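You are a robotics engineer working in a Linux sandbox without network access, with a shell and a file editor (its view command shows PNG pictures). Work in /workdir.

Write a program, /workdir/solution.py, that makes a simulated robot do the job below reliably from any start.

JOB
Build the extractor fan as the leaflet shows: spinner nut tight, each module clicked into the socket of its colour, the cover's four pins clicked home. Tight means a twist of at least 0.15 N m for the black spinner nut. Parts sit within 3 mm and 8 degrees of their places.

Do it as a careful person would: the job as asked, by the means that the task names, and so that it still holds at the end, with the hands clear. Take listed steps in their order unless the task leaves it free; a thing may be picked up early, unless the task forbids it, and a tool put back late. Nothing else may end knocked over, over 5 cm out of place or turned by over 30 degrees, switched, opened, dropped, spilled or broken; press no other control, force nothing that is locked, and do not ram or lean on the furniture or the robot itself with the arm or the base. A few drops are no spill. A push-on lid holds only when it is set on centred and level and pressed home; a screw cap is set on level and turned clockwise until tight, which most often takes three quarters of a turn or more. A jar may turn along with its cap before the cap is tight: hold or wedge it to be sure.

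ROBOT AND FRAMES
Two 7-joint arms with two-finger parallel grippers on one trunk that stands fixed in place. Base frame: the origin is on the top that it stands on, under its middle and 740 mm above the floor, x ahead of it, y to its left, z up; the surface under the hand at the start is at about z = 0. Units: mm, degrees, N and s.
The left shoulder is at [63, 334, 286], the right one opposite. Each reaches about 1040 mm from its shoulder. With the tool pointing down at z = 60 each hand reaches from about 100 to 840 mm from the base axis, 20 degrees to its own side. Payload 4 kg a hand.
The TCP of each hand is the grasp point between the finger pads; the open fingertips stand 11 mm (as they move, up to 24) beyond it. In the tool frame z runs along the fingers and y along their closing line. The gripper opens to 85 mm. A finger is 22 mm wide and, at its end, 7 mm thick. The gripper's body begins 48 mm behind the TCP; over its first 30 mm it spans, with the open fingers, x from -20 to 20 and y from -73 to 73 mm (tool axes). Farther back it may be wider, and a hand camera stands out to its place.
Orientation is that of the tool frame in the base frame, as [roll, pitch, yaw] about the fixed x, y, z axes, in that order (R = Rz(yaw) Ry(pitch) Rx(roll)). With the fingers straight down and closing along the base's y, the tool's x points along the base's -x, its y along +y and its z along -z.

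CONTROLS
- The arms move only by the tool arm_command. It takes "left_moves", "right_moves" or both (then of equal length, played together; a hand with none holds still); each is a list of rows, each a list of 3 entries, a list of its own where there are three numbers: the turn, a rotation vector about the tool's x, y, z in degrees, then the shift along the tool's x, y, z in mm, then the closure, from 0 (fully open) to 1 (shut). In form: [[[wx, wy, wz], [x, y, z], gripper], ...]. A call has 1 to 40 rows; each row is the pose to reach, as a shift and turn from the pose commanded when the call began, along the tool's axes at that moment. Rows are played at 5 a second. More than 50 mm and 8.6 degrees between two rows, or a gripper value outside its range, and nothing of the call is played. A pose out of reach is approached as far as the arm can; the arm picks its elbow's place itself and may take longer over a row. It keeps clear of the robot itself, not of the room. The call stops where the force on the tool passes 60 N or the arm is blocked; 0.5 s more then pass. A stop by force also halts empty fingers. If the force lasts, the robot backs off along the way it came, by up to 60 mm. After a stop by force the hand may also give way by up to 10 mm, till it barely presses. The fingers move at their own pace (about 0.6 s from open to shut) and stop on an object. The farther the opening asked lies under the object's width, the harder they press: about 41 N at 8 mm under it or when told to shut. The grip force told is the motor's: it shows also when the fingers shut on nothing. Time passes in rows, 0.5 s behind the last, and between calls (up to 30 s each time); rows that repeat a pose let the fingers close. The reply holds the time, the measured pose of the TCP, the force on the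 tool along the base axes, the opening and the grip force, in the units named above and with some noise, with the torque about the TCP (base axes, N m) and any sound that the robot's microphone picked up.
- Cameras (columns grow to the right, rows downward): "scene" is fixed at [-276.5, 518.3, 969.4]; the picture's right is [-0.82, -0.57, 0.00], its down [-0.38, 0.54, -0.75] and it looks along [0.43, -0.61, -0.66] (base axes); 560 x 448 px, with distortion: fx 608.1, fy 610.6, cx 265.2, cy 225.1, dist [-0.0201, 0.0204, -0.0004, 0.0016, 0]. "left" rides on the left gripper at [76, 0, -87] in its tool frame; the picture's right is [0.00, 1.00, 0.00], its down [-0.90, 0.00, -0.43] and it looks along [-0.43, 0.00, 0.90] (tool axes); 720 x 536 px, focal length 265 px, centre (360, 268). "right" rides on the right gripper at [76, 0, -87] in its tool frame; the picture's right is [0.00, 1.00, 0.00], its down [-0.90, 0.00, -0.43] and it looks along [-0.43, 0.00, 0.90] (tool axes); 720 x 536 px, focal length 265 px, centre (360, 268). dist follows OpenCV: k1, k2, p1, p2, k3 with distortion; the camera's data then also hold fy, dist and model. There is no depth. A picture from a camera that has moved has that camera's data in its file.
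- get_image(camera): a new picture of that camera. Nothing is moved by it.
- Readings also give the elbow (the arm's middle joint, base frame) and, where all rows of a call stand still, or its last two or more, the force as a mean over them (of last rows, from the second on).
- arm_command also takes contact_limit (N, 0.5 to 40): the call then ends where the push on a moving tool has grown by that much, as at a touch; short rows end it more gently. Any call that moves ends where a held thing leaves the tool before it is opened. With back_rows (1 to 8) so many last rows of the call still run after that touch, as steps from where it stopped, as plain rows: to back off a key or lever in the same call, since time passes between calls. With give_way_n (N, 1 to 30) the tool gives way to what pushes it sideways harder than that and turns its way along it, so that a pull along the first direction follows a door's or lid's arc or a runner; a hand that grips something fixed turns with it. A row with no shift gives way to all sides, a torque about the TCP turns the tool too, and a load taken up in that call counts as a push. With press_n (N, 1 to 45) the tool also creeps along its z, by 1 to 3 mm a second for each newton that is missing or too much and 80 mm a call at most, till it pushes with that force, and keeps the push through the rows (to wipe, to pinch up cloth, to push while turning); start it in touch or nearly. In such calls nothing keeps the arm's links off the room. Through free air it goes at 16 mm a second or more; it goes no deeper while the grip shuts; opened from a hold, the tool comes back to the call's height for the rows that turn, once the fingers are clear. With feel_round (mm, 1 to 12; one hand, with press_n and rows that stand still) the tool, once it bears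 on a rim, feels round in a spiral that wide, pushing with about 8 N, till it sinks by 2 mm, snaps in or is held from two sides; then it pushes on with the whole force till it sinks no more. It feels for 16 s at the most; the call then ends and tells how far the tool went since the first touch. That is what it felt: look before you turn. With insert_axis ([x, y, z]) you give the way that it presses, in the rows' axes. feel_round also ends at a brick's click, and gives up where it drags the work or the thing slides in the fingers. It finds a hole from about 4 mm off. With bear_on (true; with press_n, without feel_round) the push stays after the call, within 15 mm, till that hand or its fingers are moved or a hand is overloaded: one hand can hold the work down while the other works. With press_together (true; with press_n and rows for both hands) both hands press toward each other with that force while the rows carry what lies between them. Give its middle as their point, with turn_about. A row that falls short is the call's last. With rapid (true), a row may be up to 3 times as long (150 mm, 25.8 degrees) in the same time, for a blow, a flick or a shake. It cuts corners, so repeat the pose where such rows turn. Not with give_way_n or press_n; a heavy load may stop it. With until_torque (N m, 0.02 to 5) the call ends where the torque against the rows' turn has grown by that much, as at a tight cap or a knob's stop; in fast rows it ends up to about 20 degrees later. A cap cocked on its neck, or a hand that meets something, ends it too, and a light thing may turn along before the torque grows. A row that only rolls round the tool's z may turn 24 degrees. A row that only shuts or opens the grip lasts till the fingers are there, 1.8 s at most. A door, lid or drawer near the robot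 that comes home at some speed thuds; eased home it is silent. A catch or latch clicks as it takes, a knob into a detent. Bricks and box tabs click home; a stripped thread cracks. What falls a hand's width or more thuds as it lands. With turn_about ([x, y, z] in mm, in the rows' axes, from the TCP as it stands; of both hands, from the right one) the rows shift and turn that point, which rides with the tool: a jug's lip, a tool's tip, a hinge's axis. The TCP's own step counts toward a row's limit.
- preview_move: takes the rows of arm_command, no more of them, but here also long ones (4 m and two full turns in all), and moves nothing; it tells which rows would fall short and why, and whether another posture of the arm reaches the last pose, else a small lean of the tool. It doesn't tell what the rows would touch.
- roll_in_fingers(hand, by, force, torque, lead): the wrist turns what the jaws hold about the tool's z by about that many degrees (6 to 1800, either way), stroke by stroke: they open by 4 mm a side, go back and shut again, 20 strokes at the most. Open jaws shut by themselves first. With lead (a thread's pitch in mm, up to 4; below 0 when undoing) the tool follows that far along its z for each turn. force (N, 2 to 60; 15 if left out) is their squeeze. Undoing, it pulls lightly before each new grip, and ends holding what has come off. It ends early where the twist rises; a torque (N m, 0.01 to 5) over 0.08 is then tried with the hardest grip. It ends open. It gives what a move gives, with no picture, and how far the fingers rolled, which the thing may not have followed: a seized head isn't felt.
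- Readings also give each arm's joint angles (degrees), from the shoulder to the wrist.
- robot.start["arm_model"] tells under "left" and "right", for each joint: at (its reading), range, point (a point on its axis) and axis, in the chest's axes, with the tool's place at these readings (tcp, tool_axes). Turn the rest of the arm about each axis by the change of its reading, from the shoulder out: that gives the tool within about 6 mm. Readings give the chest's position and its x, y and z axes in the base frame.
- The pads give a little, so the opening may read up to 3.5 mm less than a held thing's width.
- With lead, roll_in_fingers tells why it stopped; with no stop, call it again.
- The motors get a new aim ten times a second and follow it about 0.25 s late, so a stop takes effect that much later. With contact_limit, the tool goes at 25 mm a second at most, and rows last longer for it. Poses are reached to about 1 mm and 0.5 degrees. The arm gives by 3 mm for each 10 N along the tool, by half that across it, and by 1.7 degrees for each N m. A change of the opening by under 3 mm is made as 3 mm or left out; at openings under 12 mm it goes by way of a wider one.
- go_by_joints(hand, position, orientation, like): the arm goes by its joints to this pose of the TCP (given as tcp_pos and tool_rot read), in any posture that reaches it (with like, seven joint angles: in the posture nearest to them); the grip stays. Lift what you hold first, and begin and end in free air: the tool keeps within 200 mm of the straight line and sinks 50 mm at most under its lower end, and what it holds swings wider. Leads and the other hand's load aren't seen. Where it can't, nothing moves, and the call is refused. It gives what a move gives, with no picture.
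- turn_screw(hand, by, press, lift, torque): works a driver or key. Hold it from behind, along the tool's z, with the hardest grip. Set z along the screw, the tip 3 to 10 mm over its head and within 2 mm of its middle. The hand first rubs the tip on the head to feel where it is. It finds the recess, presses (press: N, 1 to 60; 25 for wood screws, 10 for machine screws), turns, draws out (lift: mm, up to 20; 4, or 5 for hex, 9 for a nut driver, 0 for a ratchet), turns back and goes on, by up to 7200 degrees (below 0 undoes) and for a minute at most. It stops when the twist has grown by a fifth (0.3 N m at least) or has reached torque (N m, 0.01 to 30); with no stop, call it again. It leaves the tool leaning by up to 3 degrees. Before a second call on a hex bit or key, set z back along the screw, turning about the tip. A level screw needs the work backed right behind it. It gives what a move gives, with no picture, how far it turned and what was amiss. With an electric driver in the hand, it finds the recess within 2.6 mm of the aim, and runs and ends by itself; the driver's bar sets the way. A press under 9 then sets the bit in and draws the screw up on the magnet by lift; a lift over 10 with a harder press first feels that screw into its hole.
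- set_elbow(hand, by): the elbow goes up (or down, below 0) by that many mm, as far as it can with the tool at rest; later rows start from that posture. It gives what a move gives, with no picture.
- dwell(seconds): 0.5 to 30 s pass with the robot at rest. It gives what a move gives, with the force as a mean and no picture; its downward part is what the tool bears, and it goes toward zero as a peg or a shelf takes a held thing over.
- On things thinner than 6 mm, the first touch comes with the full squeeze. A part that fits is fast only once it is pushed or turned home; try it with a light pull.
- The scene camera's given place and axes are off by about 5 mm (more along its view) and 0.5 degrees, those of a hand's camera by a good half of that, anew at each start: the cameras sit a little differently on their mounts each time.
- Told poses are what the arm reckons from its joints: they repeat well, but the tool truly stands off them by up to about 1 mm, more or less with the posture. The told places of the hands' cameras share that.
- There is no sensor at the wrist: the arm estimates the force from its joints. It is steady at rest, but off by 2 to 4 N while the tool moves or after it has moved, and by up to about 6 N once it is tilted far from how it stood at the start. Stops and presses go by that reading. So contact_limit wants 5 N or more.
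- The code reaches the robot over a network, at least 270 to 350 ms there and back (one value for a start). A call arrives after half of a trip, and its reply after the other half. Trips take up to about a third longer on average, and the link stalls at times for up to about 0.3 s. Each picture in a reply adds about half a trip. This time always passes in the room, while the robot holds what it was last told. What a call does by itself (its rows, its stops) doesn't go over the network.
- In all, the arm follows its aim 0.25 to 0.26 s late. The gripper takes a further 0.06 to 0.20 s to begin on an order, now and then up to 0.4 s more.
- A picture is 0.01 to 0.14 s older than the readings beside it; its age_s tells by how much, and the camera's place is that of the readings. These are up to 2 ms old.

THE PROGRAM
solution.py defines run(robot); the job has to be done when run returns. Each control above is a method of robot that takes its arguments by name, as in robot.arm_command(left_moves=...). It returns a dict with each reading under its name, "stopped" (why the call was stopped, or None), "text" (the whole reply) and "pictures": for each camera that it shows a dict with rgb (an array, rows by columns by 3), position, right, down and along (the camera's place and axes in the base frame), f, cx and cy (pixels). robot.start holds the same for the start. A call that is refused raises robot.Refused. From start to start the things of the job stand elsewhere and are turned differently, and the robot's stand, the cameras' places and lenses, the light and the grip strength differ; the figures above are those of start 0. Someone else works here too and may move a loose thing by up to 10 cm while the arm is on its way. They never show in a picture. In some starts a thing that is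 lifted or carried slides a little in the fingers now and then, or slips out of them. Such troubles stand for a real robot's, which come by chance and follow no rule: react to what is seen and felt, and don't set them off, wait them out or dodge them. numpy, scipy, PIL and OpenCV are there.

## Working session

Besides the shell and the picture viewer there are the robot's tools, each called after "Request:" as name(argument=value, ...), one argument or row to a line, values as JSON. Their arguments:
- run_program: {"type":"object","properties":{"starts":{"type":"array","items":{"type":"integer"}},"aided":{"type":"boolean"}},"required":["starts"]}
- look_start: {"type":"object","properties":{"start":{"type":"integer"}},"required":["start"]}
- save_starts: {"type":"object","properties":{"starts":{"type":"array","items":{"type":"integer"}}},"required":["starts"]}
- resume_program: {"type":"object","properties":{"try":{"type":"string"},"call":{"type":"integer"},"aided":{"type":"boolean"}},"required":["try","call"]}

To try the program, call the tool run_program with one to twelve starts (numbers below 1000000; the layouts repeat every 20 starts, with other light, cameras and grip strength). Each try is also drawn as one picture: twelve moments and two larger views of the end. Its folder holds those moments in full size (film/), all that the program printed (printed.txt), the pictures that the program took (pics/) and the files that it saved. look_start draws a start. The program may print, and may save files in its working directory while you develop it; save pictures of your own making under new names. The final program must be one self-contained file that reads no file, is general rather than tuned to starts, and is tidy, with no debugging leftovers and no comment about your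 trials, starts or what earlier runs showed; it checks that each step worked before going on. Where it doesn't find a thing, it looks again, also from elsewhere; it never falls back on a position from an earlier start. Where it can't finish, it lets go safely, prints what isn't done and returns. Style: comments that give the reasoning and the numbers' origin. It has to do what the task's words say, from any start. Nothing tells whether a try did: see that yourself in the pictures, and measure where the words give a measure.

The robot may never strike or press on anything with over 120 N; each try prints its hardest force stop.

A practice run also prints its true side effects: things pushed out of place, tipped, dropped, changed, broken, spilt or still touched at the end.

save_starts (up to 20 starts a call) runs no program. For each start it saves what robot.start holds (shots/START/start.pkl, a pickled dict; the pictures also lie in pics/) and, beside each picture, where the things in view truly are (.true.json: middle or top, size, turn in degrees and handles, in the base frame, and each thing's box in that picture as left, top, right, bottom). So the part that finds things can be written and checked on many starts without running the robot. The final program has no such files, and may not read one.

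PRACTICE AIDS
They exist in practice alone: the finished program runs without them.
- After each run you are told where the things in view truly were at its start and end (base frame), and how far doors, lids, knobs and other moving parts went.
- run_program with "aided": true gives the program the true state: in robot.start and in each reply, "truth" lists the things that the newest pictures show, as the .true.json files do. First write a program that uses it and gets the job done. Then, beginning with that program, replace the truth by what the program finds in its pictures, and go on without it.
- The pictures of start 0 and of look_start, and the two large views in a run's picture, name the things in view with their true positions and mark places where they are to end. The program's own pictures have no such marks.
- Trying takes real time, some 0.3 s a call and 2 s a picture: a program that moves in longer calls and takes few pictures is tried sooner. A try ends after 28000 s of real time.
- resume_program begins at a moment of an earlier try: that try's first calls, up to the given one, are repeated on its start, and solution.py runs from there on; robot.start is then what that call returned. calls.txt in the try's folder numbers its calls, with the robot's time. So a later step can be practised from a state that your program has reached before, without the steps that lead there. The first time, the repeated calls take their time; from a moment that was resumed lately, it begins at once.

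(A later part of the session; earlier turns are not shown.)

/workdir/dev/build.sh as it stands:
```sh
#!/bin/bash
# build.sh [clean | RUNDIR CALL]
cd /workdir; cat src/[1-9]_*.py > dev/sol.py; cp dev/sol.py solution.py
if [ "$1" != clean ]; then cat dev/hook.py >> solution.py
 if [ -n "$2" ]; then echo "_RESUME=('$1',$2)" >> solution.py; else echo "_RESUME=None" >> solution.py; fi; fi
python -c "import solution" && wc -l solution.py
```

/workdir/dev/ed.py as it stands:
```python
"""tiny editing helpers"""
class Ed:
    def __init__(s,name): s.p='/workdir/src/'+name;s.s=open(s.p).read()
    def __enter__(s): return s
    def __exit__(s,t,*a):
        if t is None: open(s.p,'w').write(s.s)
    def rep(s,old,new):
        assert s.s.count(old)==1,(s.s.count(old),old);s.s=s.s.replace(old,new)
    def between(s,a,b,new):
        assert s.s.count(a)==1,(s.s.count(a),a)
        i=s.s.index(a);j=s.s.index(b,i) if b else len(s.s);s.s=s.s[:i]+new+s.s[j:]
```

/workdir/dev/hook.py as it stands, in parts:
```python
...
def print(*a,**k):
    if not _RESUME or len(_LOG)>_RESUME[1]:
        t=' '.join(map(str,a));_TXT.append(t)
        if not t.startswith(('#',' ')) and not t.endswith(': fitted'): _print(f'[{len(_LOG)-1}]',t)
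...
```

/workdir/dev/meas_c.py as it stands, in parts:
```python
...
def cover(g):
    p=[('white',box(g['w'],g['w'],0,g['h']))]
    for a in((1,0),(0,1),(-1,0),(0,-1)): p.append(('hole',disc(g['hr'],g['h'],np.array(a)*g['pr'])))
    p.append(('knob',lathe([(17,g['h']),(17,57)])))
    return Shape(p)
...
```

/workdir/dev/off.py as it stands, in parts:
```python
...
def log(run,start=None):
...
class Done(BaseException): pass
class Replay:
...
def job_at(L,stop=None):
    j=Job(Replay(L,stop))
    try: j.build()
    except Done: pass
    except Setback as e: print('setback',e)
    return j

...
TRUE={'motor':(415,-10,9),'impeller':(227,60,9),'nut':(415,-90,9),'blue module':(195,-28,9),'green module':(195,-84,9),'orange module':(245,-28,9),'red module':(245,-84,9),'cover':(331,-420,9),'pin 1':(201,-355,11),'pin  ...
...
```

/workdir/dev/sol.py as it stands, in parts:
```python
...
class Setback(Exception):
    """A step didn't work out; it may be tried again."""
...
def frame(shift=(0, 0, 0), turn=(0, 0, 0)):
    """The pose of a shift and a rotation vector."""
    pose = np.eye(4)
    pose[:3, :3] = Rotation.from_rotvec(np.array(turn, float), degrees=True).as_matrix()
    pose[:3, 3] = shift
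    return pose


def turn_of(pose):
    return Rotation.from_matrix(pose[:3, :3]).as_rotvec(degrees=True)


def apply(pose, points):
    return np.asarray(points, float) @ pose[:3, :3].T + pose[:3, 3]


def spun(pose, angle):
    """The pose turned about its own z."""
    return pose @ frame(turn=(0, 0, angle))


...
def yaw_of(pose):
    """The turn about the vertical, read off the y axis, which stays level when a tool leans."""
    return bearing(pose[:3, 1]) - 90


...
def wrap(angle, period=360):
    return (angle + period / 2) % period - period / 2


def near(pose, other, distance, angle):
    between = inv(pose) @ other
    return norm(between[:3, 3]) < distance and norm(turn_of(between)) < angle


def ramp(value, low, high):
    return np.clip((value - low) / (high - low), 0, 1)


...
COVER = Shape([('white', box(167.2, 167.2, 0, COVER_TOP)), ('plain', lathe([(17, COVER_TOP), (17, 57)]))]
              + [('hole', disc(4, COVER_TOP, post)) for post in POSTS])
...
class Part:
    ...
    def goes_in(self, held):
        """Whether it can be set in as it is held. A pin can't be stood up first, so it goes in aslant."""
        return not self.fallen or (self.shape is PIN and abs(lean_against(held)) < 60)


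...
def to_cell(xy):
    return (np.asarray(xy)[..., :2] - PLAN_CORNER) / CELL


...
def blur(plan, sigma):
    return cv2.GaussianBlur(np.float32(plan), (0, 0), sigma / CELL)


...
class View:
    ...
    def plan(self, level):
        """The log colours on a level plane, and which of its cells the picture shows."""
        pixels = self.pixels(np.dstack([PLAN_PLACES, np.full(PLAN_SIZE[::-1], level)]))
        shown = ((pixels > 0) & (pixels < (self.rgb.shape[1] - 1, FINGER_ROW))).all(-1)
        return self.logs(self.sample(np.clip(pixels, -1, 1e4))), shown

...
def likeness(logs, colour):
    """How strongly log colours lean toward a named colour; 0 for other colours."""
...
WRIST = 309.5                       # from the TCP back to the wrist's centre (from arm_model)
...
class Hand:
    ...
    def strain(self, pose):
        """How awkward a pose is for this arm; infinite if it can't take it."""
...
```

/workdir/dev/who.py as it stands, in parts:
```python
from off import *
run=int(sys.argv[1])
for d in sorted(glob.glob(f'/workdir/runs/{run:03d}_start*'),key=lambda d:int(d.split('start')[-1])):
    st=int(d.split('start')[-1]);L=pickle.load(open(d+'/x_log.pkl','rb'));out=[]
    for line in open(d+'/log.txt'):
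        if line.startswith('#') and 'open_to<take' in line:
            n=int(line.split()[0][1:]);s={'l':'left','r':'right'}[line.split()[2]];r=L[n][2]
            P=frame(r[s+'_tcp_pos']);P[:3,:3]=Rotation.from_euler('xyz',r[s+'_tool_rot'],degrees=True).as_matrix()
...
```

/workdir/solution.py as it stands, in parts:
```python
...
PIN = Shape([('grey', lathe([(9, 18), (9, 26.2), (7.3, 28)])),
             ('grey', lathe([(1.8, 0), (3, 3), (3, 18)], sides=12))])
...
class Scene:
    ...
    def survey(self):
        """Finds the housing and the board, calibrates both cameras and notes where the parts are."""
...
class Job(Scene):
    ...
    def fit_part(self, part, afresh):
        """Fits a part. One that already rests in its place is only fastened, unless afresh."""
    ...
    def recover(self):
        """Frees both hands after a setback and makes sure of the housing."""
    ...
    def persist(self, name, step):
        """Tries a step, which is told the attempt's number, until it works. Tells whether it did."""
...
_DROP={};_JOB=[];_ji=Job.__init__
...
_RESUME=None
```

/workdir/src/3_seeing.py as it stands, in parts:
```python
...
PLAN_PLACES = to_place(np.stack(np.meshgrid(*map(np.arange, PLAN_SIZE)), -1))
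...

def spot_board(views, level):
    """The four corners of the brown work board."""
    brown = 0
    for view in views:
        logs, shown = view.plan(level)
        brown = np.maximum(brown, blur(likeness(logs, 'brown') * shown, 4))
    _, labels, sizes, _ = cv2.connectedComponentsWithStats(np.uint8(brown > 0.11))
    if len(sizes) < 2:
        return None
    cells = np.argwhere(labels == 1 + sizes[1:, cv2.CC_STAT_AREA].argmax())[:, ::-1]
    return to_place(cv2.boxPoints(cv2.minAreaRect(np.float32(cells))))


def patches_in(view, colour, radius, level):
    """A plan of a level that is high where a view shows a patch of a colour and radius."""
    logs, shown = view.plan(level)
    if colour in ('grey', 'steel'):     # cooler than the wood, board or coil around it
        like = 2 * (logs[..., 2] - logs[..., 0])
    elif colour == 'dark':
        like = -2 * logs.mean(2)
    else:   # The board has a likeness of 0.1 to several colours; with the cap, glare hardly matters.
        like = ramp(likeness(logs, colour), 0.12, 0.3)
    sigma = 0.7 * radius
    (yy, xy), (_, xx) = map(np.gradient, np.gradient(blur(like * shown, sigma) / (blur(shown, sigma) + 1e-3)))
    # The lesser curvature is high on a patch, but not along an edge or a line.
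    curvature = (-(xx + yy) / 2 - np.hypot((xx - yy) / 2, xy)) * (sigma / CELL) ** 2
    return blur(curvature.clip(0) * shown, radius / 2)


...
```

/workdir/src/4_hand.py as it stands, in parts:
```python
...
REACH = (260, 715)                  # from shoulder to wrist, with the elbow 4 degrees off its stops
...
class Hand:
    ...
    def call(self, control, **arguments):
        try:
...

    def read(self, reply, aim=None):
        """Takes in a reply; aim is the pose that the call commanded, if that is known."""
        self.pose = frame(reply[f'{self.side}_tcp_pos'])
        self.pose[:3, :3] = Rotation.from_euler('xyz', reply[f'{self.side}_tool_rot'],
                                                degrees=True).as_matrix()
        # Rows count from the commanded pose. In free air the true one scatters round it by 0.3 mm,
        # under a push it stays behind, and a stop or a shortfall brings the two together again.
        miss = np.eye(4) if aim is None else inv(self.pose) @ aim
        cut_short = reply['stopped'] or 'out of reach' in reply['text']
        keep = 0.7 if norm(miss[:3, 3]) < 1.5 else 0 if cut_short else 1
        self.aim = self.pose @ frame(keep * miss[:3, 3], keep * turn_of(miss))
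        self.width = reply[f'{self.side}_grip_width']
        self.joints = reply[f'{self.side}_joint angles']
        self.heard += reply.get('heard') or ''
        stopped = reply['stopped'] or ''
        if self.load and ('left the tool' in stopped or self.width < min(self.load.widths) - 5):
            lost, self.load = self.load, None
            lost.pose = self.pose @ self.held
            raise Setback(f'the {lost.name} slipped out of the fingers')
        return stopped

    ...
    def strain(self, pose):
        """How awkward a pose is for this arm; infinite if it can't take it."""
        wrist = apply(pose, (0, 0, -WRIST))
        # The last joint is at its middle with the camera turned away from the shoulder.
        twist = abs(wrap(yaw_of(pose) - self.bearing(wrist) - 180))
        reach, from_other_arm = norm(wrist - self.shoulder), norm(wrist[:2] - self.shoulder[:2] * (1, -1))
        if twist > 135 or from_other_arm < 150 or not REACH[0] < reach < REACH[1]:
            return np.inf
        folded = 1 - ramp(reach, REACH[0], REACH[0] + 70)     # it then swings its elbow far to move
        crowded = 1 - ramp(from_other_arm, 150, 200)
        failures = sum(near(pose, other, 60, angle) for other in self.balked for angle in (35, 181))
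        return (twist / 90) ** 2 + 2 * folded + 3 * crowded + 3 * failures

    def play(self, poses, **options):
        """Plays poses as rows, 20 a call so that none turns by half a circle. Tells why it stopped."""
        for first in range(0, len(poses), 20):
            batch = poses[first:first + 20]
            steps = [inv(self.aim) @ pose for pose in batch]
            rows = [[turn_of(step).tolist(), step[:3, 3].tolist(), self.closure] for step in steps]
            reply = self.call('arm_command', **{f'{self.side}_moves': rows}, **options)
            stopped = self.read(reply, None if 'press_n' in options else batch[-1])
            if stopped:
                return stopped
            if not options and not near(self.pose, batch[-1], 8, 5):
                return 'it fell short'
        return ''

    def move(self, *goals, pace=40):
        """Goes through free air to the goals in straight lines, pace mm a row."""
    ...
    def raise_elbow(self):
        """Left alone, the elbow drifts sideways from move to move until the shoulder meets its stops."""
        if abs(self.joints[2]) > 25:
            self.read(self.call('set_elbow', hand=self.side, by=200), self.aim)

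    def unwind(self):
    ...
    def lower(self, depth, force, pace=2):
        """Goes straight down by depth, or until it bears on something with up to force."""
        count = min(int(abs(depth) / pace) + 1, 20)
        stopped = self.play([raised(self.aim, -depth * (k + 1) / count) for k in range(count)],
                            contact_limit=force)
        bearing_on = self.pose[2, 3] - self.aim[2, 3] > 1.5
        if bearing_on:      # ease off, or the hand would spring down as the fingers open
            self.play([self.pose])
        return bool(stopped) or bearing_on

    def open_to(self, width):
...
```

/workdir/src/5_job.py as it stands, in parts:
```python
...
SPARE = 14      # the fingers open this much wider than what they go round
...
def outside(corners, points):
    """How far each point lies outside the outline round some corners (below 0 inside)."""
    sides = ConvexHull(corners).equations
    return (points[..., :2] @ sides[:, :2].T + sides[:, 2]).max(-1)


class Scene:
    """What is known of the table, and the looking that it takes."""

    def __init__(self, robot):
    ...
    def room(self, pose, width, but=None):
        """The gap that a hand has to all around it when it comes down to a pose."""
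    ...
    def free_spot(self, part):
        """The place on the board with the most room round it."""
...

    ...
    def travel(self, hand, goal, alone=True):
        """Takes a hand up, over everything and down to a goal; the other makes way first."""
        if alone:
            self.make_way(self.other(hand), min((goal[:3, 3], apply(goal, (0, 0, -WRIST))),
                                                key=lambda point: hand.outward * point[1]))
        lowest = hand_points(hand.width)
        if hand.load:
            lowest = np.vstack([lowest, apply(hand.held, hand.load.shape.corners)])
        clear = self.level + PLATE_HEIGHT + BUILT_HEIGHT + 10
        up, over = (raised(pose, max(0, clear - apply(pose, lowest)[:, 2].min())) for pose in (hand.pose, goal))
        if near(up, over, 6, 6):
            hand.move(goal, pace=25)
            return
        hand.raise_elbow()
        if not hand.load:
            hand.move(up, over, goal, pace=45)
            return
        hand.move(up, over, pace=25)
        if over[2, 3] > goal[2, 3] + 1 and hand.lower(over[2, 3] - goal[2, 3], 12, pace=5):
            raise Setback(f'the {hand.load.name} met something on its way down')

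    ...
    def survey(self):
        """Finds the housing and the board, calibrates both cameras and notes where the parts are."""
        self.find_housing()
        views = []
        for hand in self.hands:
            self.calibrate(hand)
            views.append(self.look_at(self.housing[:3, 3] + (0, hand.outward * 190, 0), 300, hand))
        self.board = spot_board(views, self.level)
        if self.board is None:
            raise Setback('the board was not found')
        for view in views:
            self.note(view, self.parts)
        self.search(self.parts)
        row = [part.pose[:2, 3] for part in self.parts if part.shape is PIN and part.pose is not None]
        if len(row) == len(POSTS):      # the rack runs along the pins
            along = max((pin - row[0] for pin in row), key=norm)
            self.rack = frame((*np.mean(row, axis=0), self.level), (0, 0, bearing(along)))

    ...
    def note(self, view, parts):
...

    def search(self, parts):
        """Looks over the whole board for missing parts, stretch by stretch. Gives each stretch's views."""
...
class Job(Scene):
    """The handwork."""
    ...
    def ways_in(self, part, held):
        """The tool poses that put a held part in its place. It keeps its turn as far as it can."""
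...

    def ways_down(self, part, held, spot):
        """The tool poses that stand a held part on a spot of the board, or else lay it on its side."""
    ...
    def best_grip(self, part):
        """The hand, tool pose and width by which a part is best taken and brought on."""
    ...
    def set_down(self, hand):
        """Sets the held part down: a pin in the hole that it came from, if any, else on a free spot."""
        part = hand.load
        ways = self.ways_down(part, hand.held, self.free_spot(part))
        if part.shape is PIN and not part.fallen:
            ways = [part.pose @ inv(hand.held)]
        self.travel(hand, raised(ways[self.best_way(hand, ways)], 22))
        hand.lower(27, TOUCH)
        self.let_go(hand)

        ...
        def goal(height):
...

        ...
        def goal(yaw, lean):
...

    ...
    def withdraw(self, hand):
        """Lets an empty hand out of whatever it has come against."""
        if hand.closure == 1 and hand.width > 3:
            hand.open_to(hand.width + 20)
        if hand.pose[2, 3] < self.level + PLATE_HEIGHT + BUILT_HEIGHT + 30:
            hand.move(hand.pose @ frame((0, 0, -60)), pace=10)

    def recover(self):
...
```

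```bash
cd /workdir/dev; python who.py 27; cat > t18.py <<'E'
from off import *
L=log(27,32)
j=job_at(L,380)
print(j.board.round(),j.level,j.rack)
print([n for n in range(372,410) if L[n][0]=='get_image'])
E
python t18.py | tail -5
```

```text
27 l-240/-0 l-240/0 l-241/-0 l-269/0 l-270/-0 l-270/-0 l-269/-0 r-180/-0 l58/-10 l-166/10 l61/-20 r-211/10
29 l-240/0 l-240/-0 l-240/-0 l-270/-0 l-269/0 l-270/0 l-269/-0 r-180/0 l-165/10
30 l-240/0 l-240/-0 l-241/-0 l-269/0 l-269/-0 l90/-0 l-269/-0 r-180/0 l57/-10 l-166/10 l59/-20 r-212/10
31 l-240/0 l-240/0 l-240/-0 l-270/0 l-270/-0 l-270/0 l-270/0 r-180/0 l-166/10 l61/-10 l60/-20 r-209/10
32 l-240/-0 l-240/-0 l-242/0 l-269/0 l-270/-0 l-270/-0 l90/0 r-180/0 l28/-10 l58/-10 l74/-20
33 l-240/-0 l-240/-0 l-241/0 l-270/-0 l-269/0 l90/0 l-269/0 r-165/0 l59/-10 l61/-20 l15/-10 r-208/10
34 l-240/-0 l-240/-0 l-234/-0 l-269/-0 l-269/0 l-270/0 l-269/-0 r-180/-0 l-177/10 l60/-10 l61/-20 r-212/10
35 l-240/-0 l-240/-0 l-236/0 l-269/0 l88/-0 l-269/-0 l-270/-0 l-225/-0 l-269/-0 r-165/-0 l-178/10 l59/-10 l58/-20 r-209/10
36 l-240/0 l-240/-0
37 l-240/-0 l-240/-0 l-239/-0 l-270/0 l-270/0 l-269/-0 l-269/-0 r-180/0 l-165/10 l62/-10 l61/-20 r-211/10
38 l-240/0 l-240/-0 l-240/-0 l-269/-0 l-269/0 l90/0 l-270/-0 r-180/-0 l-166/10 l57/-20 r-208/10 l60/-10
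39 l-240/-0 l-240/0 l-241/0 l-270/0 l-270/-0 l-270/-0 l-269/-0 r-180/0 l57/-10 l58/-20 l28/-10 r-210/10 r-210/10
[[ 180. -426.]
 [ 450. -426.]
 [ 450.  104.]
 [ 180.  104.]] 9.271188664500258 None
[377, 380, 383, 386, 388, 390, 392, 394, 397, 404, 406, 408]
```

```bash
cd /workdir/dev; cat > t19.py <<'E'
from off import *
ims=[]
orig=sol.spot_board
def spy(views,level):
    brown=0
    for view in views:
        logs,shown=view.plan(level);brown=np.maximum(brown,blur(likeness(logs,'brown')*shown,4))
    b=orig(views,level)
    im=cv2.cvtColor(np.uint8(np.clip(brown*900,0,255)),cv2.COLOR_GRAY2RGB);im[brown>0.11,0]=255
    cv2.polylines(im,[np.int32(to_cell(b))],True,(0,255,0),2)
    ims.append(cv2.resize(im,None,fx=0.6,fy=0.6,interpolation=cv2.INTER_AREA));print(st,b.min(0).round(),b.max(0).round())
    pickle.dump((views,level),open(f'/tmp/board_{st}.pkl','wb'))
    raise Done()
sol.spot_board=spy
for st in [27,29,30,31,32,33,34,35,36,37,38,39]:
    job_at(log(27,st))
im=np.vstack([np.hstack(ims[:6]),np.hstack(ims[6:])]);cv2.imwrite('/workdir/v/m.png',im[...,::-1])
E
python t19.py
```

```text
27 [ 180. -524.] [452. 106.]
29 [ 177. -525.] [455. 109.]
30 [ 178. -526.] [450. 106.]
31 [ 178. -526.] [452. 106.]
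32 [ 180. -426.] [450. 104.]
33 [ 180. -526.] [450. 106.]
34 [ 179. -526.] [458. 107.]
35 [ 178. -526.] [450. 106.]
36 [ 180. -526.] [452. 106.]
37 [ 182. -524.] [452. 104.]
38 [ 180. -524.] [450. 108.]
39 [ 180. -526.] [452. 106.]
```

View /workdir/v/m.png

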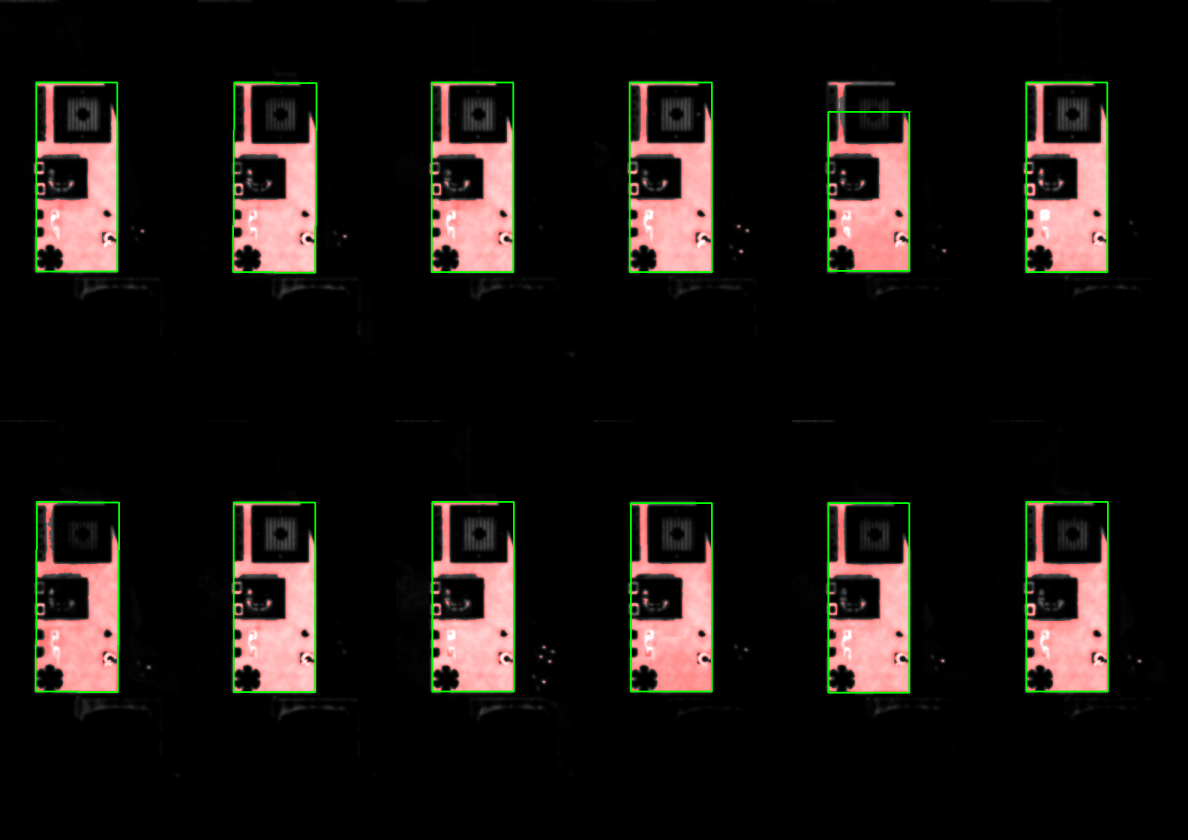

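```bash
cd /workdir/dev; python - <<'E'
from ed import Ed
with Ed('3_seeing.py') as e:
    e.between("def spot_board(","def patches_in(",'''def spot_board(views, level):
    """Places all over the brown work board."""
    brown = 0
    for view in views:
        logs, shown = view.plan(level)
        brown = np.maximum(brown, blur(likeness(logs, 'brown') * shown, 4))
    _, labels, sizes, _ = cv2.connectedComponentsWithStats(np.uint8(brown > 0.08))
    if len(sizes) < 2:
        raise Setback('the board was not found')
    return PLAN_PLACES[labels == 1 + sizes[1:, cv2.CC_STAT_AREA].argmax()]


''')
with Ed('5_job.py') as e:
    e.rep('''    return (points[..., :2] @ sides[:, :2].T + sides[:, 2]).max(-1)
''','''    return (points[..., :2] @ sides[:, :2].T + sides[:, 2]).max(-1)


def rectangle_round(points):
    return cv2.boxPoints(cv2.minAreaRect(np.float32(points)))
''')
    e.rep('''        self.board = spot_board(views, self.level)
        if self.board is None:
            raise Setback('the board was not found')
        for view in views:
            self.note(view, self.parts)
        self.search(self.parts)
''','''        self.board = rectangle_round(spot_board(views, self.level))
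        for view in views:
            self.note(view, self.parts)
        if self.cover.pose is not None:     # it may hide one end of the board
            self.board = rectangle_round([*self.board, *apply(self.cover.pose, COVER.corners)[:, :2]])
        self.search(self.parts)
''')
    e.rep('''        hand.raise_elbow()
        if not hand.load:
            hand.move(up, over, goal, pace=45)
            return
        hand.move(up, over, pace=25)
        if over[2, 3] > goal[2, 3] + 1 and hand.lower(over[2, 3] - goal[2, 3], 12, pace=5):
''','''        if abs(hand.joints[2]) > 25:
            hand.move(up, pace=25)
            hand.raise_elbow()
        if not hand.load:
            hand.move(up, over, goal, pace=45)
            return
        hand.move(up, over, pace=25)
        if over[2, 3] > goal[2, 3] + 1 and hand.lower(over[2, 3] - goal[2, 3], 12, pace=5):
''')
with Ed('4_hand.py') as e:
    e.between("    def read(self, reply, aim=None):","        self.width = reply",'''    def read(self, reply, aim=None):
        """Takes in a reply; aim is the pose that the call commanded, where that is known."""
        self.pose = frame(reply[f'{self.side}_tcp_pos'])
        self.pose[:3, :3] = Rotation.from_euler('xyz', reply[f'{self.side}_tool_rot'],
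                                                degrees=True).as_matrix()
        # Rows count from the commanded pose, which isn't told. The true one scatters round it by
        # 0.3 mm and stays behind it under a push; a stop brings the two together again.
        miss = np.eye(4) if aim is None else inv(self.pose) @ aim
        keep = 0.7 if norm(miss[:3, 3]) < 1.5 else 0 if reply['stopped'] else 1
        self.aim = self.pose @ frame(keep * miss[:3, 3], keep * turn_of(miss))
''')
    e.between("        folded = 1 - ramp","    def play(",'''        # Folded up, stretched out or near the other arm, it swings its elbow far to move.
        awkward = (2 * (1 - ramp(reach, REACH[0], REACH[0] + 70)) + 8 * ramp(reach, REACH[1] - 50, REACH[1])
                   + 3 * (1 - ramp(from_other_arm, 150, 200)))
        failures = sum(near(pose, other, 60, angle) for other in self.balked for angle in (35, 181))
        return (twist / 90) ** 2 + awkward + 3 * failures

''')
    e.rep("        if twist > 135 or from_other_arm < 150 or not REACH[0] < reach < REACH[1]:\n",
          "        by_trunk = wrist[0] < self.shoulder[0] + 40\n        if twist > 135 or by_trunk or from_other_arm < 150 or not REACH[0] < reach < REACH[1]:\n")
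    e.rep('''            if not options and not near(self.pose, batch[-1], 8, 5):
                return 'it fell short'
''','''            if not options and not near(self.pose, self.aim, 1.5, 1.5):
                self.aim = self.pose    # nothing pushes, so it stands where it is commanded to
                if not near(self.pose, batch[-1], 8, 5):
                    return 'it fell short'
''')
    e.rep('''        if abs(self.joints[2]) > 25:
            self.read(self.call('set_elbow', hand=self.side, by=200), self.aim)
''','''        self.read(self.call('set_elbow', hand=self.side, by=200), self.aim)
''')
    e.rep('''        bearing_on = self.pose[2, 3] - self.aim[2, 3] > 1.5
        if bearing_on:      # ease off, or the hand would spring down as the fingers open
            self.play([self.pose])
        return bool(stopped) or bearing_on
''','''        if self.pose[2, 3] - self.aim[2, 3] > 1.5:  # ease off, or it would spring down as the fingers open
            self.play([self.pose])
        return stopped
''')
E
grep -n "lower(" ../src/*.py
```

```text
../src/4_hand.py:174:    def lower(self, depth, force, pace=2):
../src/5_job.py:113:        if over[2, 3] > goal[2, 3] + 1 and hand.lower(over[2, 3] - goal[2, 3], 12, pace=5):
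../src/5_job.py:356:        hand.lower(hand.pose[2, 3] - grip[2, 3], TOUCH, pace=4)
../src/5_job.py:382:        hand.lower(27, TOUCH)
../src/5_job.py:418:            hand.lower(height() - part.loose + 5, TOUCH)
../src/5_job.py:420:                hand.lower(height() - part.loose + 10, 15)      # it is deep in its guide, but sticks
../src/5_job.py:445:            hand.lower(hand.pose[2, 3] - goal(*posture)[2, 3] + 0.7 * force, force)
../src/5_job.py:472:            hand.lower(40, TOUCH, pace=4)
../src/5_job.py:549:                    hand.lower(part.loose + 8, 15)      # well within what the fingers hold by friction
```

```bash
cd /workdir/dev; python - <<'E'
from ed import Ed
with Ed('5_job.py') as e:
    e.rep("            ways = [part.pose @ inv(hand.held)]\n","            ways = [spun(part.pose, yaw) @ inv(hand.held) for yaw in range(0, 360, 15)]\n")
    e.rep('''            hand.move(hand.pose @ frame((0, 0, -60)), pace=10)
''','''            with suppress(Setback):     # where the arm can't go that far back, it can still go up
                hand.move(hand.pose @ frame((0, 0, -60)), pace=10)
''')
E
./build.sh; cat > t20.py <<'E'
from off import *
L=log(27,30)
def world():
    j=Job(Replay(L));j.housing=frame((265,-210,53));j.level=9
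    j.board=np.float32([[180,-526],[450,-526],[450,106],[180,106]]);j.rack=frame((201,-422,9),(0,0,90))
    for p in j.parts: p.pose=frame(TRUE[p.name])
    return j
def desc(j,p):
    h,g,w=j.best_grip(p);held=inv(g)@p.pose
    ways=j.ways_in(p,held) if p.goes_in(held) else j.ways_down(p,held,j.free_spot(p))
    way=min(ways,key=h.strain);wr=apply(g,(0,0,-WRIST))
    return f"{p.name} {h.side[0]} yaw {wrap(yaw_of(g)):.0f} lean {-np.degrees(np.arcsin(g[2,0])):.0f} strain {h.strain(g):.1f} reach {norm(wr-h.shoulder):.0f} oth {norm(wr[:2]-h.shoulder[:2]*(1,-1)):.0f} room {j.room(g,w+SPARE,p):.1f} | way yaw {wrap(yaw_of(way)):.0f} strain {h.strain(way):.1f} reach {norm(apply(way,(0,0,-WRIST))-h.shoulder):.0f}"
if __name__=='__main__':
    j=world()
    for p in j.parts[:8]:
        print(desc(j,p));p.seat=frame(p.home)
    for y in (-355,-400,-445,-490):
        for k in range(4):
            p=j.parts[8+k]
            rest=[q for q in (-355,-400,-445,-490) if q!=y]
            for q in j.parts[8:]: q.pose=frame((201,y if q is p else rest.pop(),11))
            print(y,desc(j,p))
E
python t20.py
```

```text
1467 solution.py
motor l yaw 120 lean 0 strain 0.0 reach 500 oth 478 room 31.6 | way yaw 120 strain 0.0 reach 586
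impeller l yaw 120 lean 0 strain 0.1 reach 325 oth 424 room 48.6 | way yaw 120 strain 0.0 reach 588
nut l yaw 120 lean 0 strain 0.0 reach 553 oth 429 room 14.5 | way yaw 105 strain 0.0 reach 590
red module l yaw 90 lean 0 strain 0.1 reach 459 oth 308 room 11.0 | way yaw 90 strain 2.4 reach 624
green module l yaw 90 lean 0 strain 0.0 reach 441 oth 281 room 14.0 | way yaw 90 strain 0.1 reach 661
orange module l yaw 90 lean 0 strain 0.1 reach 409 oth 354 room 11.0 | way yaw 90 strain 0.0 reach 518
blue module l yaw 90 lean 0 strain 0.1 reach 389 oth 331 room 25.7 | way yaw 90 strain 0.1 reach 562
cover r yaw -180 lean 0 strain 0.8 reach 303 oth 797 room 55.9 | way yaw -180 strain 1.6 reach 276
-355 pin 1 l yaw 60 lean -10 strain 2.1 reach 664 oth 169 room 2.5 | way yaw 120 strain 0.0 reach 568
-355 pin 2 l yaw 60 lean -10 strain 2.1 reach 664 oth 169 room 2.5 | way yaw 120 strain 0.0 reach 484
-355 pin 3 l yaw 60 lean -10 strain 2.1 reach 664 oth 169 room 2.5 | way yaw 105 strain 0.0 reach 523
-355 pin 4 l yaw 60 lean -10 strain 2.1 reach 664 oth 169 room 2.5 | way yaw 105 strain 0.0 reach 603
-400 pin 1 l yaw 60 lean -20 strain 0.8 reach 667 oth 198 room 2.5 | way yaw 120 strain 0.0 reach 510
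-400 pin 2 l yaw 60 lean -20 strain 0.8 reach 667 oth 198 room 2.5 | way yaw 120 strain 0.0 reach 427
-400 pin 3 l yaw 60 lean -20 strain 0.8 reach 667 oth 198 room 2.5 | way yaw 105 strain 0.0 reach 465
-400 pin 4 l yaw 60 lean -20 strain 0.8 reach 667 oth 198 room 2.5 | way yaw 105 strain 0.0 reach 545
-445 pin 1 r yaw 90 lean 20 strain 1.8 reach 273 oth 896 room 3.0 | way yaw -150 strain 0.0 reach 425
-445 pin 2 r yaw 90 lean 20 strain 1.8 reach 273 oth 896 room 3.0 | way yaw -135 strain 0.0 reach 407
-445 pin 3 r yaw 90 lean 20 strain 1.8 reach 273 oth 896 room 3.0 | way yaw -135 strain 0.3 reach 320
-445 pin 4 r yaw 90 lean 20 strain 1.8 reach 273 oth 896 room 3.0 | way yaw -165 strain 0.0 reach 346
-490 pin 1 r yaw 150 lean 10 strain 1.6 reach 275 oth 867 room 2.5 | way yaw -150 strain 0.0 reach 377
-490 pin 2 r yaw 150 lean 10 strain 1.6 reach 275 oth 867 room 2.5 | way yaw -135 strain 0.0 reach 359
-490 pin 3 r yaw 150 lean 10 strain 1.6 reach 275 oth 867 room 2.5 | way yaw -135 strain 1.6 reach 276
-490 pin 4 r yaw 150 lean 10 strain 1.6 reach 275 oth 867 room 2.5 | way yaw -165 strain 0.8 reach 300
```

```bash
cd /workdir; cat dev/exp_drop.py | head -50; awk '/^#/{k=substr($1,2)+0} k>=133 && k<=152' runs/027_start35/log.txt | sed 's/ q\[[^]]*\]//' | cut -c1-200; cat dev/slide.py | head -30
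```

```text
import random
def _build(self):
    self.survey();P={p.name.split()[0] if p.shape is not PIN else p.name:p for p in self.parts}
    plan=random.choice('ABBC');print('plan',plan)
    first,drops={'A':(['motor','impeller'],['nut','red','green','orange','blue']),'B':(['cover'],['pin 1','pin 2','pin 3','pin 4']),'C':([],['red','green','orange','blue','nut','impeller','motor','cover'])}[plan]
    for n in first:
        for _ in range(3):
            try: self.fit_part(P[n]);break
            except Setback as e: print(e);self.recover()
    for n in drops:
        part=P[n];_CUR.append(part.name.split()[0])
        try:
            tilt=plan=='C' and n not in('cover','impeller')
            if not tilt: _DROP[part.name]=random.randint(3,26)
            hand=self.take(part)
            if tilt:
                hand.rise(60,25);at=np.array([random.uniform(280,400),random.uniform(-60,60),130])
                hand.move(tool_pose(at,hand.bearing(at)+180,-random.uniform(30,55)));_DROP[part.name]=0;hand.rise(1)
            self.set_in(hand,part);print('no drop');self.let_go(hand);part.seat=inv(self.housing)@part.pose
        except Setback as e:
            print(e)
            if 'slipped' not in str(e): self.recover();continue
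            at=np.r_[part.pose[:2,3],30];part.pose=None;hand=min(self.hands,key=lambda h:norm(h.pose[:2,3]-at[:2]))
            try:
                hand.rise(40,25)
                for a in (180,100,260):
                    self.look_at(at,250,around=a)
                print('views',part.name,len(_LOG)-1)
            except Setback as e: print(e)
            part.seat=None;part.pose=frame((0,900,0))
Job.build=_build
#133 446.6 l lower<take<fit_part [243.8, -83.3, 44.5] y91 w32.5 F[1.7, -2.4, 0.2] 7 
#134 448.4 l open_to<take<fit_part [243.7, -83.4, 45.6] y91 w17.9 F[0.6, -1.9, 0.5]  
#135 450.3 l move<rise<take [244.3, -83.7, 67.3] y91 w17.9 F[0.6, -2.3, 1.5]  
#136 451.8 l move<travel<set_in [244.1, -85.2, 160.3] y91 w0.0 F[-0.5, -1.6, 1.3]  stopped in row 5 (left hand): the held thing left the tool; the commanded pose is now the measured one
red module: the red module slipped out of the fingers
#137 453.8 l move<travel<look_at [251.1, -173.0, 194.4] y111 w0.0 F[-1.0, -3.9, 0.1]  
      true red fuse mod [246.0, -87.0, 22.0] yaw -93.0 tilt 0
   fit track HOUSING n138 sup 0.99 shown 1.00 at [ 265.1 -210.4   53.9] yaw -4.4 tilt 0.0 moved [-0.3  0.1 -0.2]
#139 456.7 l move<travel<look_at [246.8, -91.1, 148.7] y114 w0.0 F[0.1, -2.6, -0.2]  
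      true red fuse mod [246.0, -87.0, 22.0] yaw -93.0 tilt 0
#141 461.1 l move<travel<look_at [238.1, -88.3, 148.9] y24 w0.0 F[0.8, -1.5, 0.1]  
      true red fuse mod [246.0, -87.0, 22.0] yaw -93.0 tilt 0
#143 466.4 l move<travel<look_at [248.4, -84.2, 150.3] y173 w0.0 F[-0.3, -2.1, 0.9]  
#144 468.5 l move<travel<look_at [249.2, -83.1, 148.9] y-156 w0.0 F[0.1, -2.8, -0.1]  
      true red fuse mod [246.0, -87.0, 22.0] yaw -93.0 tilt 0
#146 473.8 l move<travel<look_at [214.9, -19.9, 124.2] y114 w0.0 F[1.2, -1.6, 1.3]  
      true red fuse mod [246.0, -87.0, 22.0] yaw -93.0 tilt 0
   made out red module n147 score 1.30 [245.2 -87.   22.9] tilt 0 axis -69
#148 479.8 l move<travel<take [245.2, -87.0, 74.6] y88 w32.0 F[-0.7, -2.7, 0.4]  
      true red fuse mod [246.0, -87.0, 22.0] yaw -93.0 tilt 0
   fit take red n149 sup 0.97 shown 1.00 at [245.1 -86.9  10. ] yaw -2.7 tilt 0.3 moved [-0.1 -0.   0.1]
   fit take red n149 sup 0.97 shown 1.00 at [245.1 -86.9  10. ] yaw -2.6 tilt 0.3 moved [-0.  0. -0.]
#150 481.7 l move<take<fit_part [245.4, -86.9, 67.1] y88 w32.0 F[0.1, -2.2, -0.3]  
#151 483.7 l lower<take<fit_part [245.0, -86.4, 45.4] y88 w32.0 F[0.7, -1.3, 1.3] 7 
#152 485.4 l open_to<take<fit_part [245.1, -86.3, 45.5] y88 w17.9 F[0.5, -1.3, 1.7]  
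"""true offset of the held part in the hand, per carry"""
from off import *
run=int(sys.argv[1])
for d in sorted(glob.glob(f'/workdir/runs/{run:03d}_start*'),key=lambda d:int(d.split('start')[-1])):
    st=int(d.split('start')[-1]);L=log(run,st);last=L[0][2];out=[]
    for n,(k,kw,rep) in enumerate(L):
        if k!='get_image': last=rep;continue
        s=kw['camera']
        if last[s+'_finger_force']<10 or last[s+'_grip_width']<3: continue
        h=Hand.__new__(Hand);h.side=s;h.heard='';h.read(last)
        for t in rep.get('truth') or []:
            if not t.get('centre'): continue
            c=apply(inv(h.pose),t['centre'])
            if norm(c[:2])<12 and 0<c[2]<45 and 'housing' not in t['name'] and t['centre'][2]>60: out.append(f"{t['name'].split()[-2][:3]}{t['name'].split()[-1][:3]}:{c[0]:.0f},{c[2]:.0f},t{t.get('tilt')}")
    print(st,' '.join(out))
```

```bash
cd /workdir; cat > dev/exp_drop.py <<'E'
import random,os
def _build(self):
    for k in range(99):
        try: os.mkdir(f'/tmp/plans/{k}');break
        except FileExistsError: pass
    if _RESUME: k=int(open(f'/workdir/runs/{_RESUME[0]}/plan.txt').read())
    open('plan.txt','w').write(str(k));random.seed(k+_SEED);plan=_PLANS[k%len(_PLANS)];print('plan',plan)
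    self.persist('survey',lambda attempt:self.survey())
    P={p.name.split()[0] if p.shape is not PIN else p.name[-1]:p for p in self.parts}
    first,drops={'A':(['motor','impeller'],['red','green','orange','blue']),'B':(['cover'],list('1234')),'C':([],['motor','impeller','nut','cover'])}[plan]
    for n in first+drops:
        part=P[n]
        if n in drops: _DROP[part.name]=random.choice([random.randint(2,7),random.randint(4,20)])
        ok=self.persist(part.name,lambda attempt:self.fit_part(part,attempt%2==0))
        print(f'{part.name}: fitted' if ok else f'{part.name}: FAILED')
        _DROP.clear()
        if not ok:
            if n in('motor','impeller','cover'): break
            try: self.recover()
            except Setback: pass
Job.build=_build
ATTEMPTS=6
E
dev/build.sh; cat dev/exp_drop.py >> solution.py; echo "_PLANS='BABCBABCBABA';_SEED=100" >> solution.py; rm -rf /tmp/plans; mkdir /tmp/plans; python -c "import solution"
```

```text
1467 solution.py
```

Request:
run_program(
  starts=[21,22,23,24,25,26,27,28,29,30,31,32],
  aided=true,
)

```text
start 21: the program ran to its end; ended at 1788 s after 776 calls; force stops 0; side effects: none; picture: runs/028_start21/film.png
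truly, at the start (base frame, mm): fan motor middle [415.0, -10.0, 42.0], turned -90.0 degrees; fan impeller middle [227.0, 60.0, 21.0], turned -90.0 degrees; louvred fan cover middle [331.0, -420.0, 38.0], turned -90.0 degrees; black spinner nut middle [415.0, -90.0, 17.0], turned -90.0 degrees; blue timer module middle [195.0, -28.0, 22.0], turned -90.0 degrees; green humidity module middle [195.0, -84.0, 22.0], turned -90.0 degrees; orange terminal module middle [245.0, -28.0, 22.0], turned -90.0 degrees; red fuse module middle [245.0, -84.0, 22.0], turned -90.0 degrees; grey push pin middle [201.0, -355.0, 25.0], turned -90.0 degrees; grey push pin middle [201.0, -400.0, 25.0], turned -90.0 degrees; grey push pin middle [201.0, -445.0, 25.0], turned -90.0 degrees; grey push pin middle [201.0, -490.0, 25.0], turned -90.0 degrees; yellow t-shirt middle [450.0, -668.0, 39.0], its own corners (two of the hem, then the upper outer ends) [[444.0, -748.0, 6.0], [427.0, -672.0, 5.0], [548.0, -653.0, 5.0], [376.0, -727.0, 7.0]], the middle of its top edge [504.0, -576.0, 6.0], 17% lying open; extractor fan leaflet middle [578.0, -234.0, 133.0], turned -89.0 degrees; shallow washing basket middle [460.0, -677.0, 43.0], turned -91.0 degrees; fan housing middle [265.0, -210.0, 49.0], turned -90.0 degrees
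truly, at the end (base frame, mm): fan motor middle [264.0, -212.0, 46.0], turned -89.0 degrees; fan impeller middle [264.0, -212.0, 58.0], turned -88.0 degrees; louvred fan cover middle [331.0, -420.0, 38.0], turned -90.0 degrees; black spinner nut middle [415.0, -90.0, 17.0], turned -90.0 degrees; blue timer module middle [321.0, -154.0, 66.0], turned 91.0 degrees; green humidity module middle [279.0, -180.0, 66.0], turned -111.0 degrees; orange terminal module middle [315.0, 21.0, 22.0], turned -165.0 degrees; red fuse module middle [208.0, -268.0, 66.0], turned 90.0 degrees; grey push pin middle [201.0, -355.0, 25.0], turned -90.0 degrees; grey push pin middle [201.0, -400.0, 25.0], turned -90.0 degrees; grey push pin middle [201.0, -445.0, 25.0], turned -90.0 degrees; grey push pin middle [201.0, -490.0, 25.0], turned -90.0 degrees; fan housing middle [265.0, -211.0, 49.0], turned -89.0 degrees; brown work board middle [315.0, -210.0, 25.0], turned -90.0 degrees; yellow t-shirt middle [450.0, -668.0, 39.0], its own corners (two of the hem, then the upper outer ends) [[444.0, -748.0, 6.0], [427.0, -672.0, 5.0], [548.0, -653.0, 5.0], [376.0, -727.0, 7.0]], the middle of its top edge [504.0, -576.0, 6.0], 17% lying open; extractor fan leaflet middle [578.0, -234.0, 133.0], turned -89.0 degrees
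[0] plan A
[81] drop red module at [246. -84. 160.]
[82] red module: the red module slipped out of the fingers
[99] red module: the red module has to be turned over first
[121] red module: the red module is no longer where it was seen
[139] red module: the red module has to be turned over first
[195] drop green module at [ 296. -224.  160.]
[196] green module: the green module slipped out of the fingers
[309] green module: the green module was not found
[332] green module: the fingers met something over the green module
[468] green module: the fingers met something over the green module
[492] green module: the fingers met something over the green module
[518] green module: the fingers met something over the green module
[518] green module: FAILED
[533] orange module: the orange module is no longer where it was seen
[548] drop orange module at [ 220. -139.  160.]
[549] orange module: the orange module slipped out of the fingers
[588] orange module: the orange module has to be turned over first
[610] orange module: the orange module is no longer where it was seen
[627] orange module: the right hand did not arrive: it fell short
[654] orange module: the orange module has to be turned over first
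[654] orange module: FAILED
[684] drop blue module at [194. -28.  67.]
[685] blue module: the blue module slipped out of the fingers
[714] blue module: the blue module has to be turned over first
[771] real 2090 cpu 168 fitted 4

start 22: the program ran to its end; ended at 889 s after 400 calls; force stops 0; side effects: none; picture: runs/028_start22/film.png
truly, at the start (base frame, mm): fan motor middle [415.0, -10.0, 42.0], turned -90.0 degrees; fan impeller middle [227.0, 60.0, 21.0], turned -90.0 degrees; louvred fan cover middle [331.0, -420.0, 38.0], turned -90.0 degrees; black spinner nut middle [415.0, -90.0, 17.0], turned -90.0 degrees; blue timer module middle [195.0, -28.0, 22.0], turned -90.0 degrees; green humidity module middle [195.0, -84.0, 22.0], turned -90.0 degrees; orange terminal module middle [245.0, -28.0, 22.0], turned -90.0 degrees; red fuse module middle [245.0, -84.0, 22.0], turned -90.0 degrees; grey push pin middle [201.0, -355.0, 25.0], turned -90.0 degrees; grey push pin middle [201.0, -400.0, 25.0], turned -90.0 degrees; grey push pin middle [201.0, -445.0, 25.0], turned -90.0 degrees; grey push pin middle [201.0, -490.0, 25.0], turned -90.0 degrees; extractor fan leaflet middle [574.0, -193.0, 133.0], turned -89.0 degrees; yellow t-shirt middle [492.0, -659.0, 39.0], its own corners (two of the hem, then the upper outer ends) [[489.0, -740.0, 6.0], [470.0, -664.0, 5.0], [590.0, -640.0, 5.0], [421.0, -721.0, 7.0]], the middle of its top edge [543.0, -565.0, 6.0], 17% lying open; shallow washing basket middle [502.0, -667.0, 43.0], turned -89.0 degrees; folded green t-shirt middle [456.0, 265.0, 40.0], turned -89.0 degrees
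truly, at the end (base frame, mm): fan motor middle [265.0, -210.0, 46.0], turned -89.0 degrees; fan impeller middle [265.0, -211.0, 58.0], turned -90.0 degrees; louvred fan cover middle [331.0, -420.0, 38.0], turned -90.0 degrees; black spinner nut middle [415.0, -90.0, 17.0], turned -90.0 degrees; blue timer module middle [322.0, -154.0, 67.0], turned -90.0 degrees; green humidity module middle [329.0, -12.0, 21.0], turned -171.0 degrees; orange terminal module middle [206.0, -155.0, 66.0], turned -90.0 degrees; red fuse module middle [207.0, -267.0, 66.0], turned -89.0 degrees; grey push pin middle [201.0, -355.0, 25.0], turned -90.0 degrees; grey push pin middle [201.0, -400.0, 25.0], turned -90.0 degrees; grey push pin middle [201.0, -445.0, 25.0], turned -90.0 degrees; grey push pin middle [201.0, -490.0, 25.0], turned -90.0 degrees; fan housing middle [264.0, -211.0, 49.0], turned -89.0 degrees; brown work board middle [315.0, -210.0, 25.0], turned -90.0 degrees; extractor fan leaflet middle [574.0, -193.0, 133.0], turned -89.0 degrees; yellow t-shirt middle [492.0, -659.0, 39.0], its own corners (two of the hem, then the upper outer ends) [[489.0, -740.0, 6.0], [470.0, -664.0, 5.0], [590.0, -640.0, 5.0], [421.0, -721.0, 7.0]], the middle of its top edge [543.0, -565.0, 6.0], 17% lying open
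[0] plan A
[79] drop red module at [ 206. -265.  160.]
[80] red module: the red module slipped out of the fingers
[138] drop green module at [ 323. -266.  159.]
[139] green module: the green module slipped out of the fingers
[162] green module: the green module has to be turned over first
[189] green module: the green module has to be turned over first
[219] green module: the green module has to be turned over first
[257] green module: the green module has to be turned over first
[285] green module: the green module has to be turned over first
[285] green module: FAILED
[312] drop orange module at [244. -27. 160.]
[313] orange module: the orange module slipped out of the fingers
[358] drop blue module at [209. -44. 160.]
[359] blue module: the blue module slipped out of the fingers
[396] real 1175 cpu 54 fitted 5

start 23: the program ran to its end; ended at 629 s after 262 calls; force stops 0; side effects: none; picture: runs/028_start23/film.png
truly, at the start (base frame, mm): fan motor middle [415.0, -10.0, 42.0], turned -90.0 degrees; fan impeller middle [227.0, 60.0, 21.0], turned -90.0 degrees; louvred fan cover middle [331.0, -420.0, 38.0], turned -90.0 degrees; black spinner nut middle [415.0, -90.0, 17.0], turned -90.0 degrees; blue timer module middle [195.0, -28.0, 22.0], turned -90.0 degrees; green humidity module middle [195.0, -84.0, 22.0], turned -90.0 degrees; orange terminal module middle [245.0, -28.0, 22.0], turned -90.0 degrees; red fuse module middle [245.0, -84.0, 22.0], turned -90.0 degrees; grey push pin middle [201.0, -355.0, 25.0], turned -90.0 degrees; grey push pin middle [201.0, -400.0, 25.0], turned -90.0 degrees; grey push pin middle [201.0, -445.0, 25.0], turned -90.0 degrees; extractor fan leaflet middle [579.0, -131.0, 133.0],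 turned -88.0 degrees; yellow t-shirt middle [414.0, -656.0, 39.0], its own corners (two of the hem, then the upper outer ends) [[410.0, -737.0, 6.0], [391.0, -661.0, 5.0], [512.0, -639.0, 5.0], [341.0, -717.0, 7.0]], the middle of its top edge [466.0, -563.0, 6.0], 17% lying open; shallow washing basket middle [424.0, -665.0, 43.0], turned -90.0 degrees; fan housing middle [265.0, -210.0, 49.0], turned -90.0 degrees; brown work board middle [315.0, -210.0, 25.0], turned -90.0 degrees
truly, at the end (base frame, mm): fan motor middle [256.0, -222.0, 37.0], turned -26.0 degrees; fan impeller middle [227.0, 60.0, 21.0], turned -90.0 degrees; louvred fan cover middle [331.0, -420.0, 38.0], turned -90.0 degrees; black spinner nut middle [415.0, -90.0, 17.0], turned -90.0 degrees; blue timer module middle [195.0, -28.0, 22.0], turned -90.0 degrees; green humidity module middle [195.0, -84.0, 22.0], turned -90.0 degrees; orange terminal module middle [245.0, -28.0, 22.0], turned -90.0 degrees; red fuse module middle [245.0, -84.0, 22.0], turned -90.0 degrees; grey push pin middle [201.0, -355.0, 25.0], turned -90.0 degrees; grey push pin middle [201.0, -400.0, 25.0], turned -90.0 degrees; grey push pin middle [201.0, -445.0, 25.0], turned -90.0 degrees; grey push pin middle [201.0, -490.0, 25.0], turned -90.0 degrees; yellow t-shirt middle [414.0, -656.0, 39.0], its own corners (two of the hem, then the upper outer ends) [[410.0, -737.0, 6.0], [391.0, -661.0, 5.0], [512.0, -639.0, 5.0], [341.0, -717.0, 7.0]], the middle of its top edge [466.0, -563.0, 6.0], 17% lying open; shallow washing basket middle [424.0, -665.0, 43.0], turned -90.0 degrees; folded green t-shirt middle [456.0, 265.0, 40.0], turned -89.0 degrees; folded blue t-shirt middle [454.0, 257.0, 19.0], turned -91.0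 degrees
[0] plan C
[37] drop motor at [ 264. -210.  185.]
[38] motor: the motor slipped out of the fingers
[95] motor: the motor was not found
[136] motor: the motor was not found
[179] motor: the motor was not found
[220] motor: the motor was not found
[261] motor: the motor was not found
[261] motor: FAILED
[261] real 826 cpu 116 fitted 0

start 24: the program ran to its end; ended at 2522 s after 1200 calls; force stops 0; side effects: none; picture: runs/028_start24/film.png
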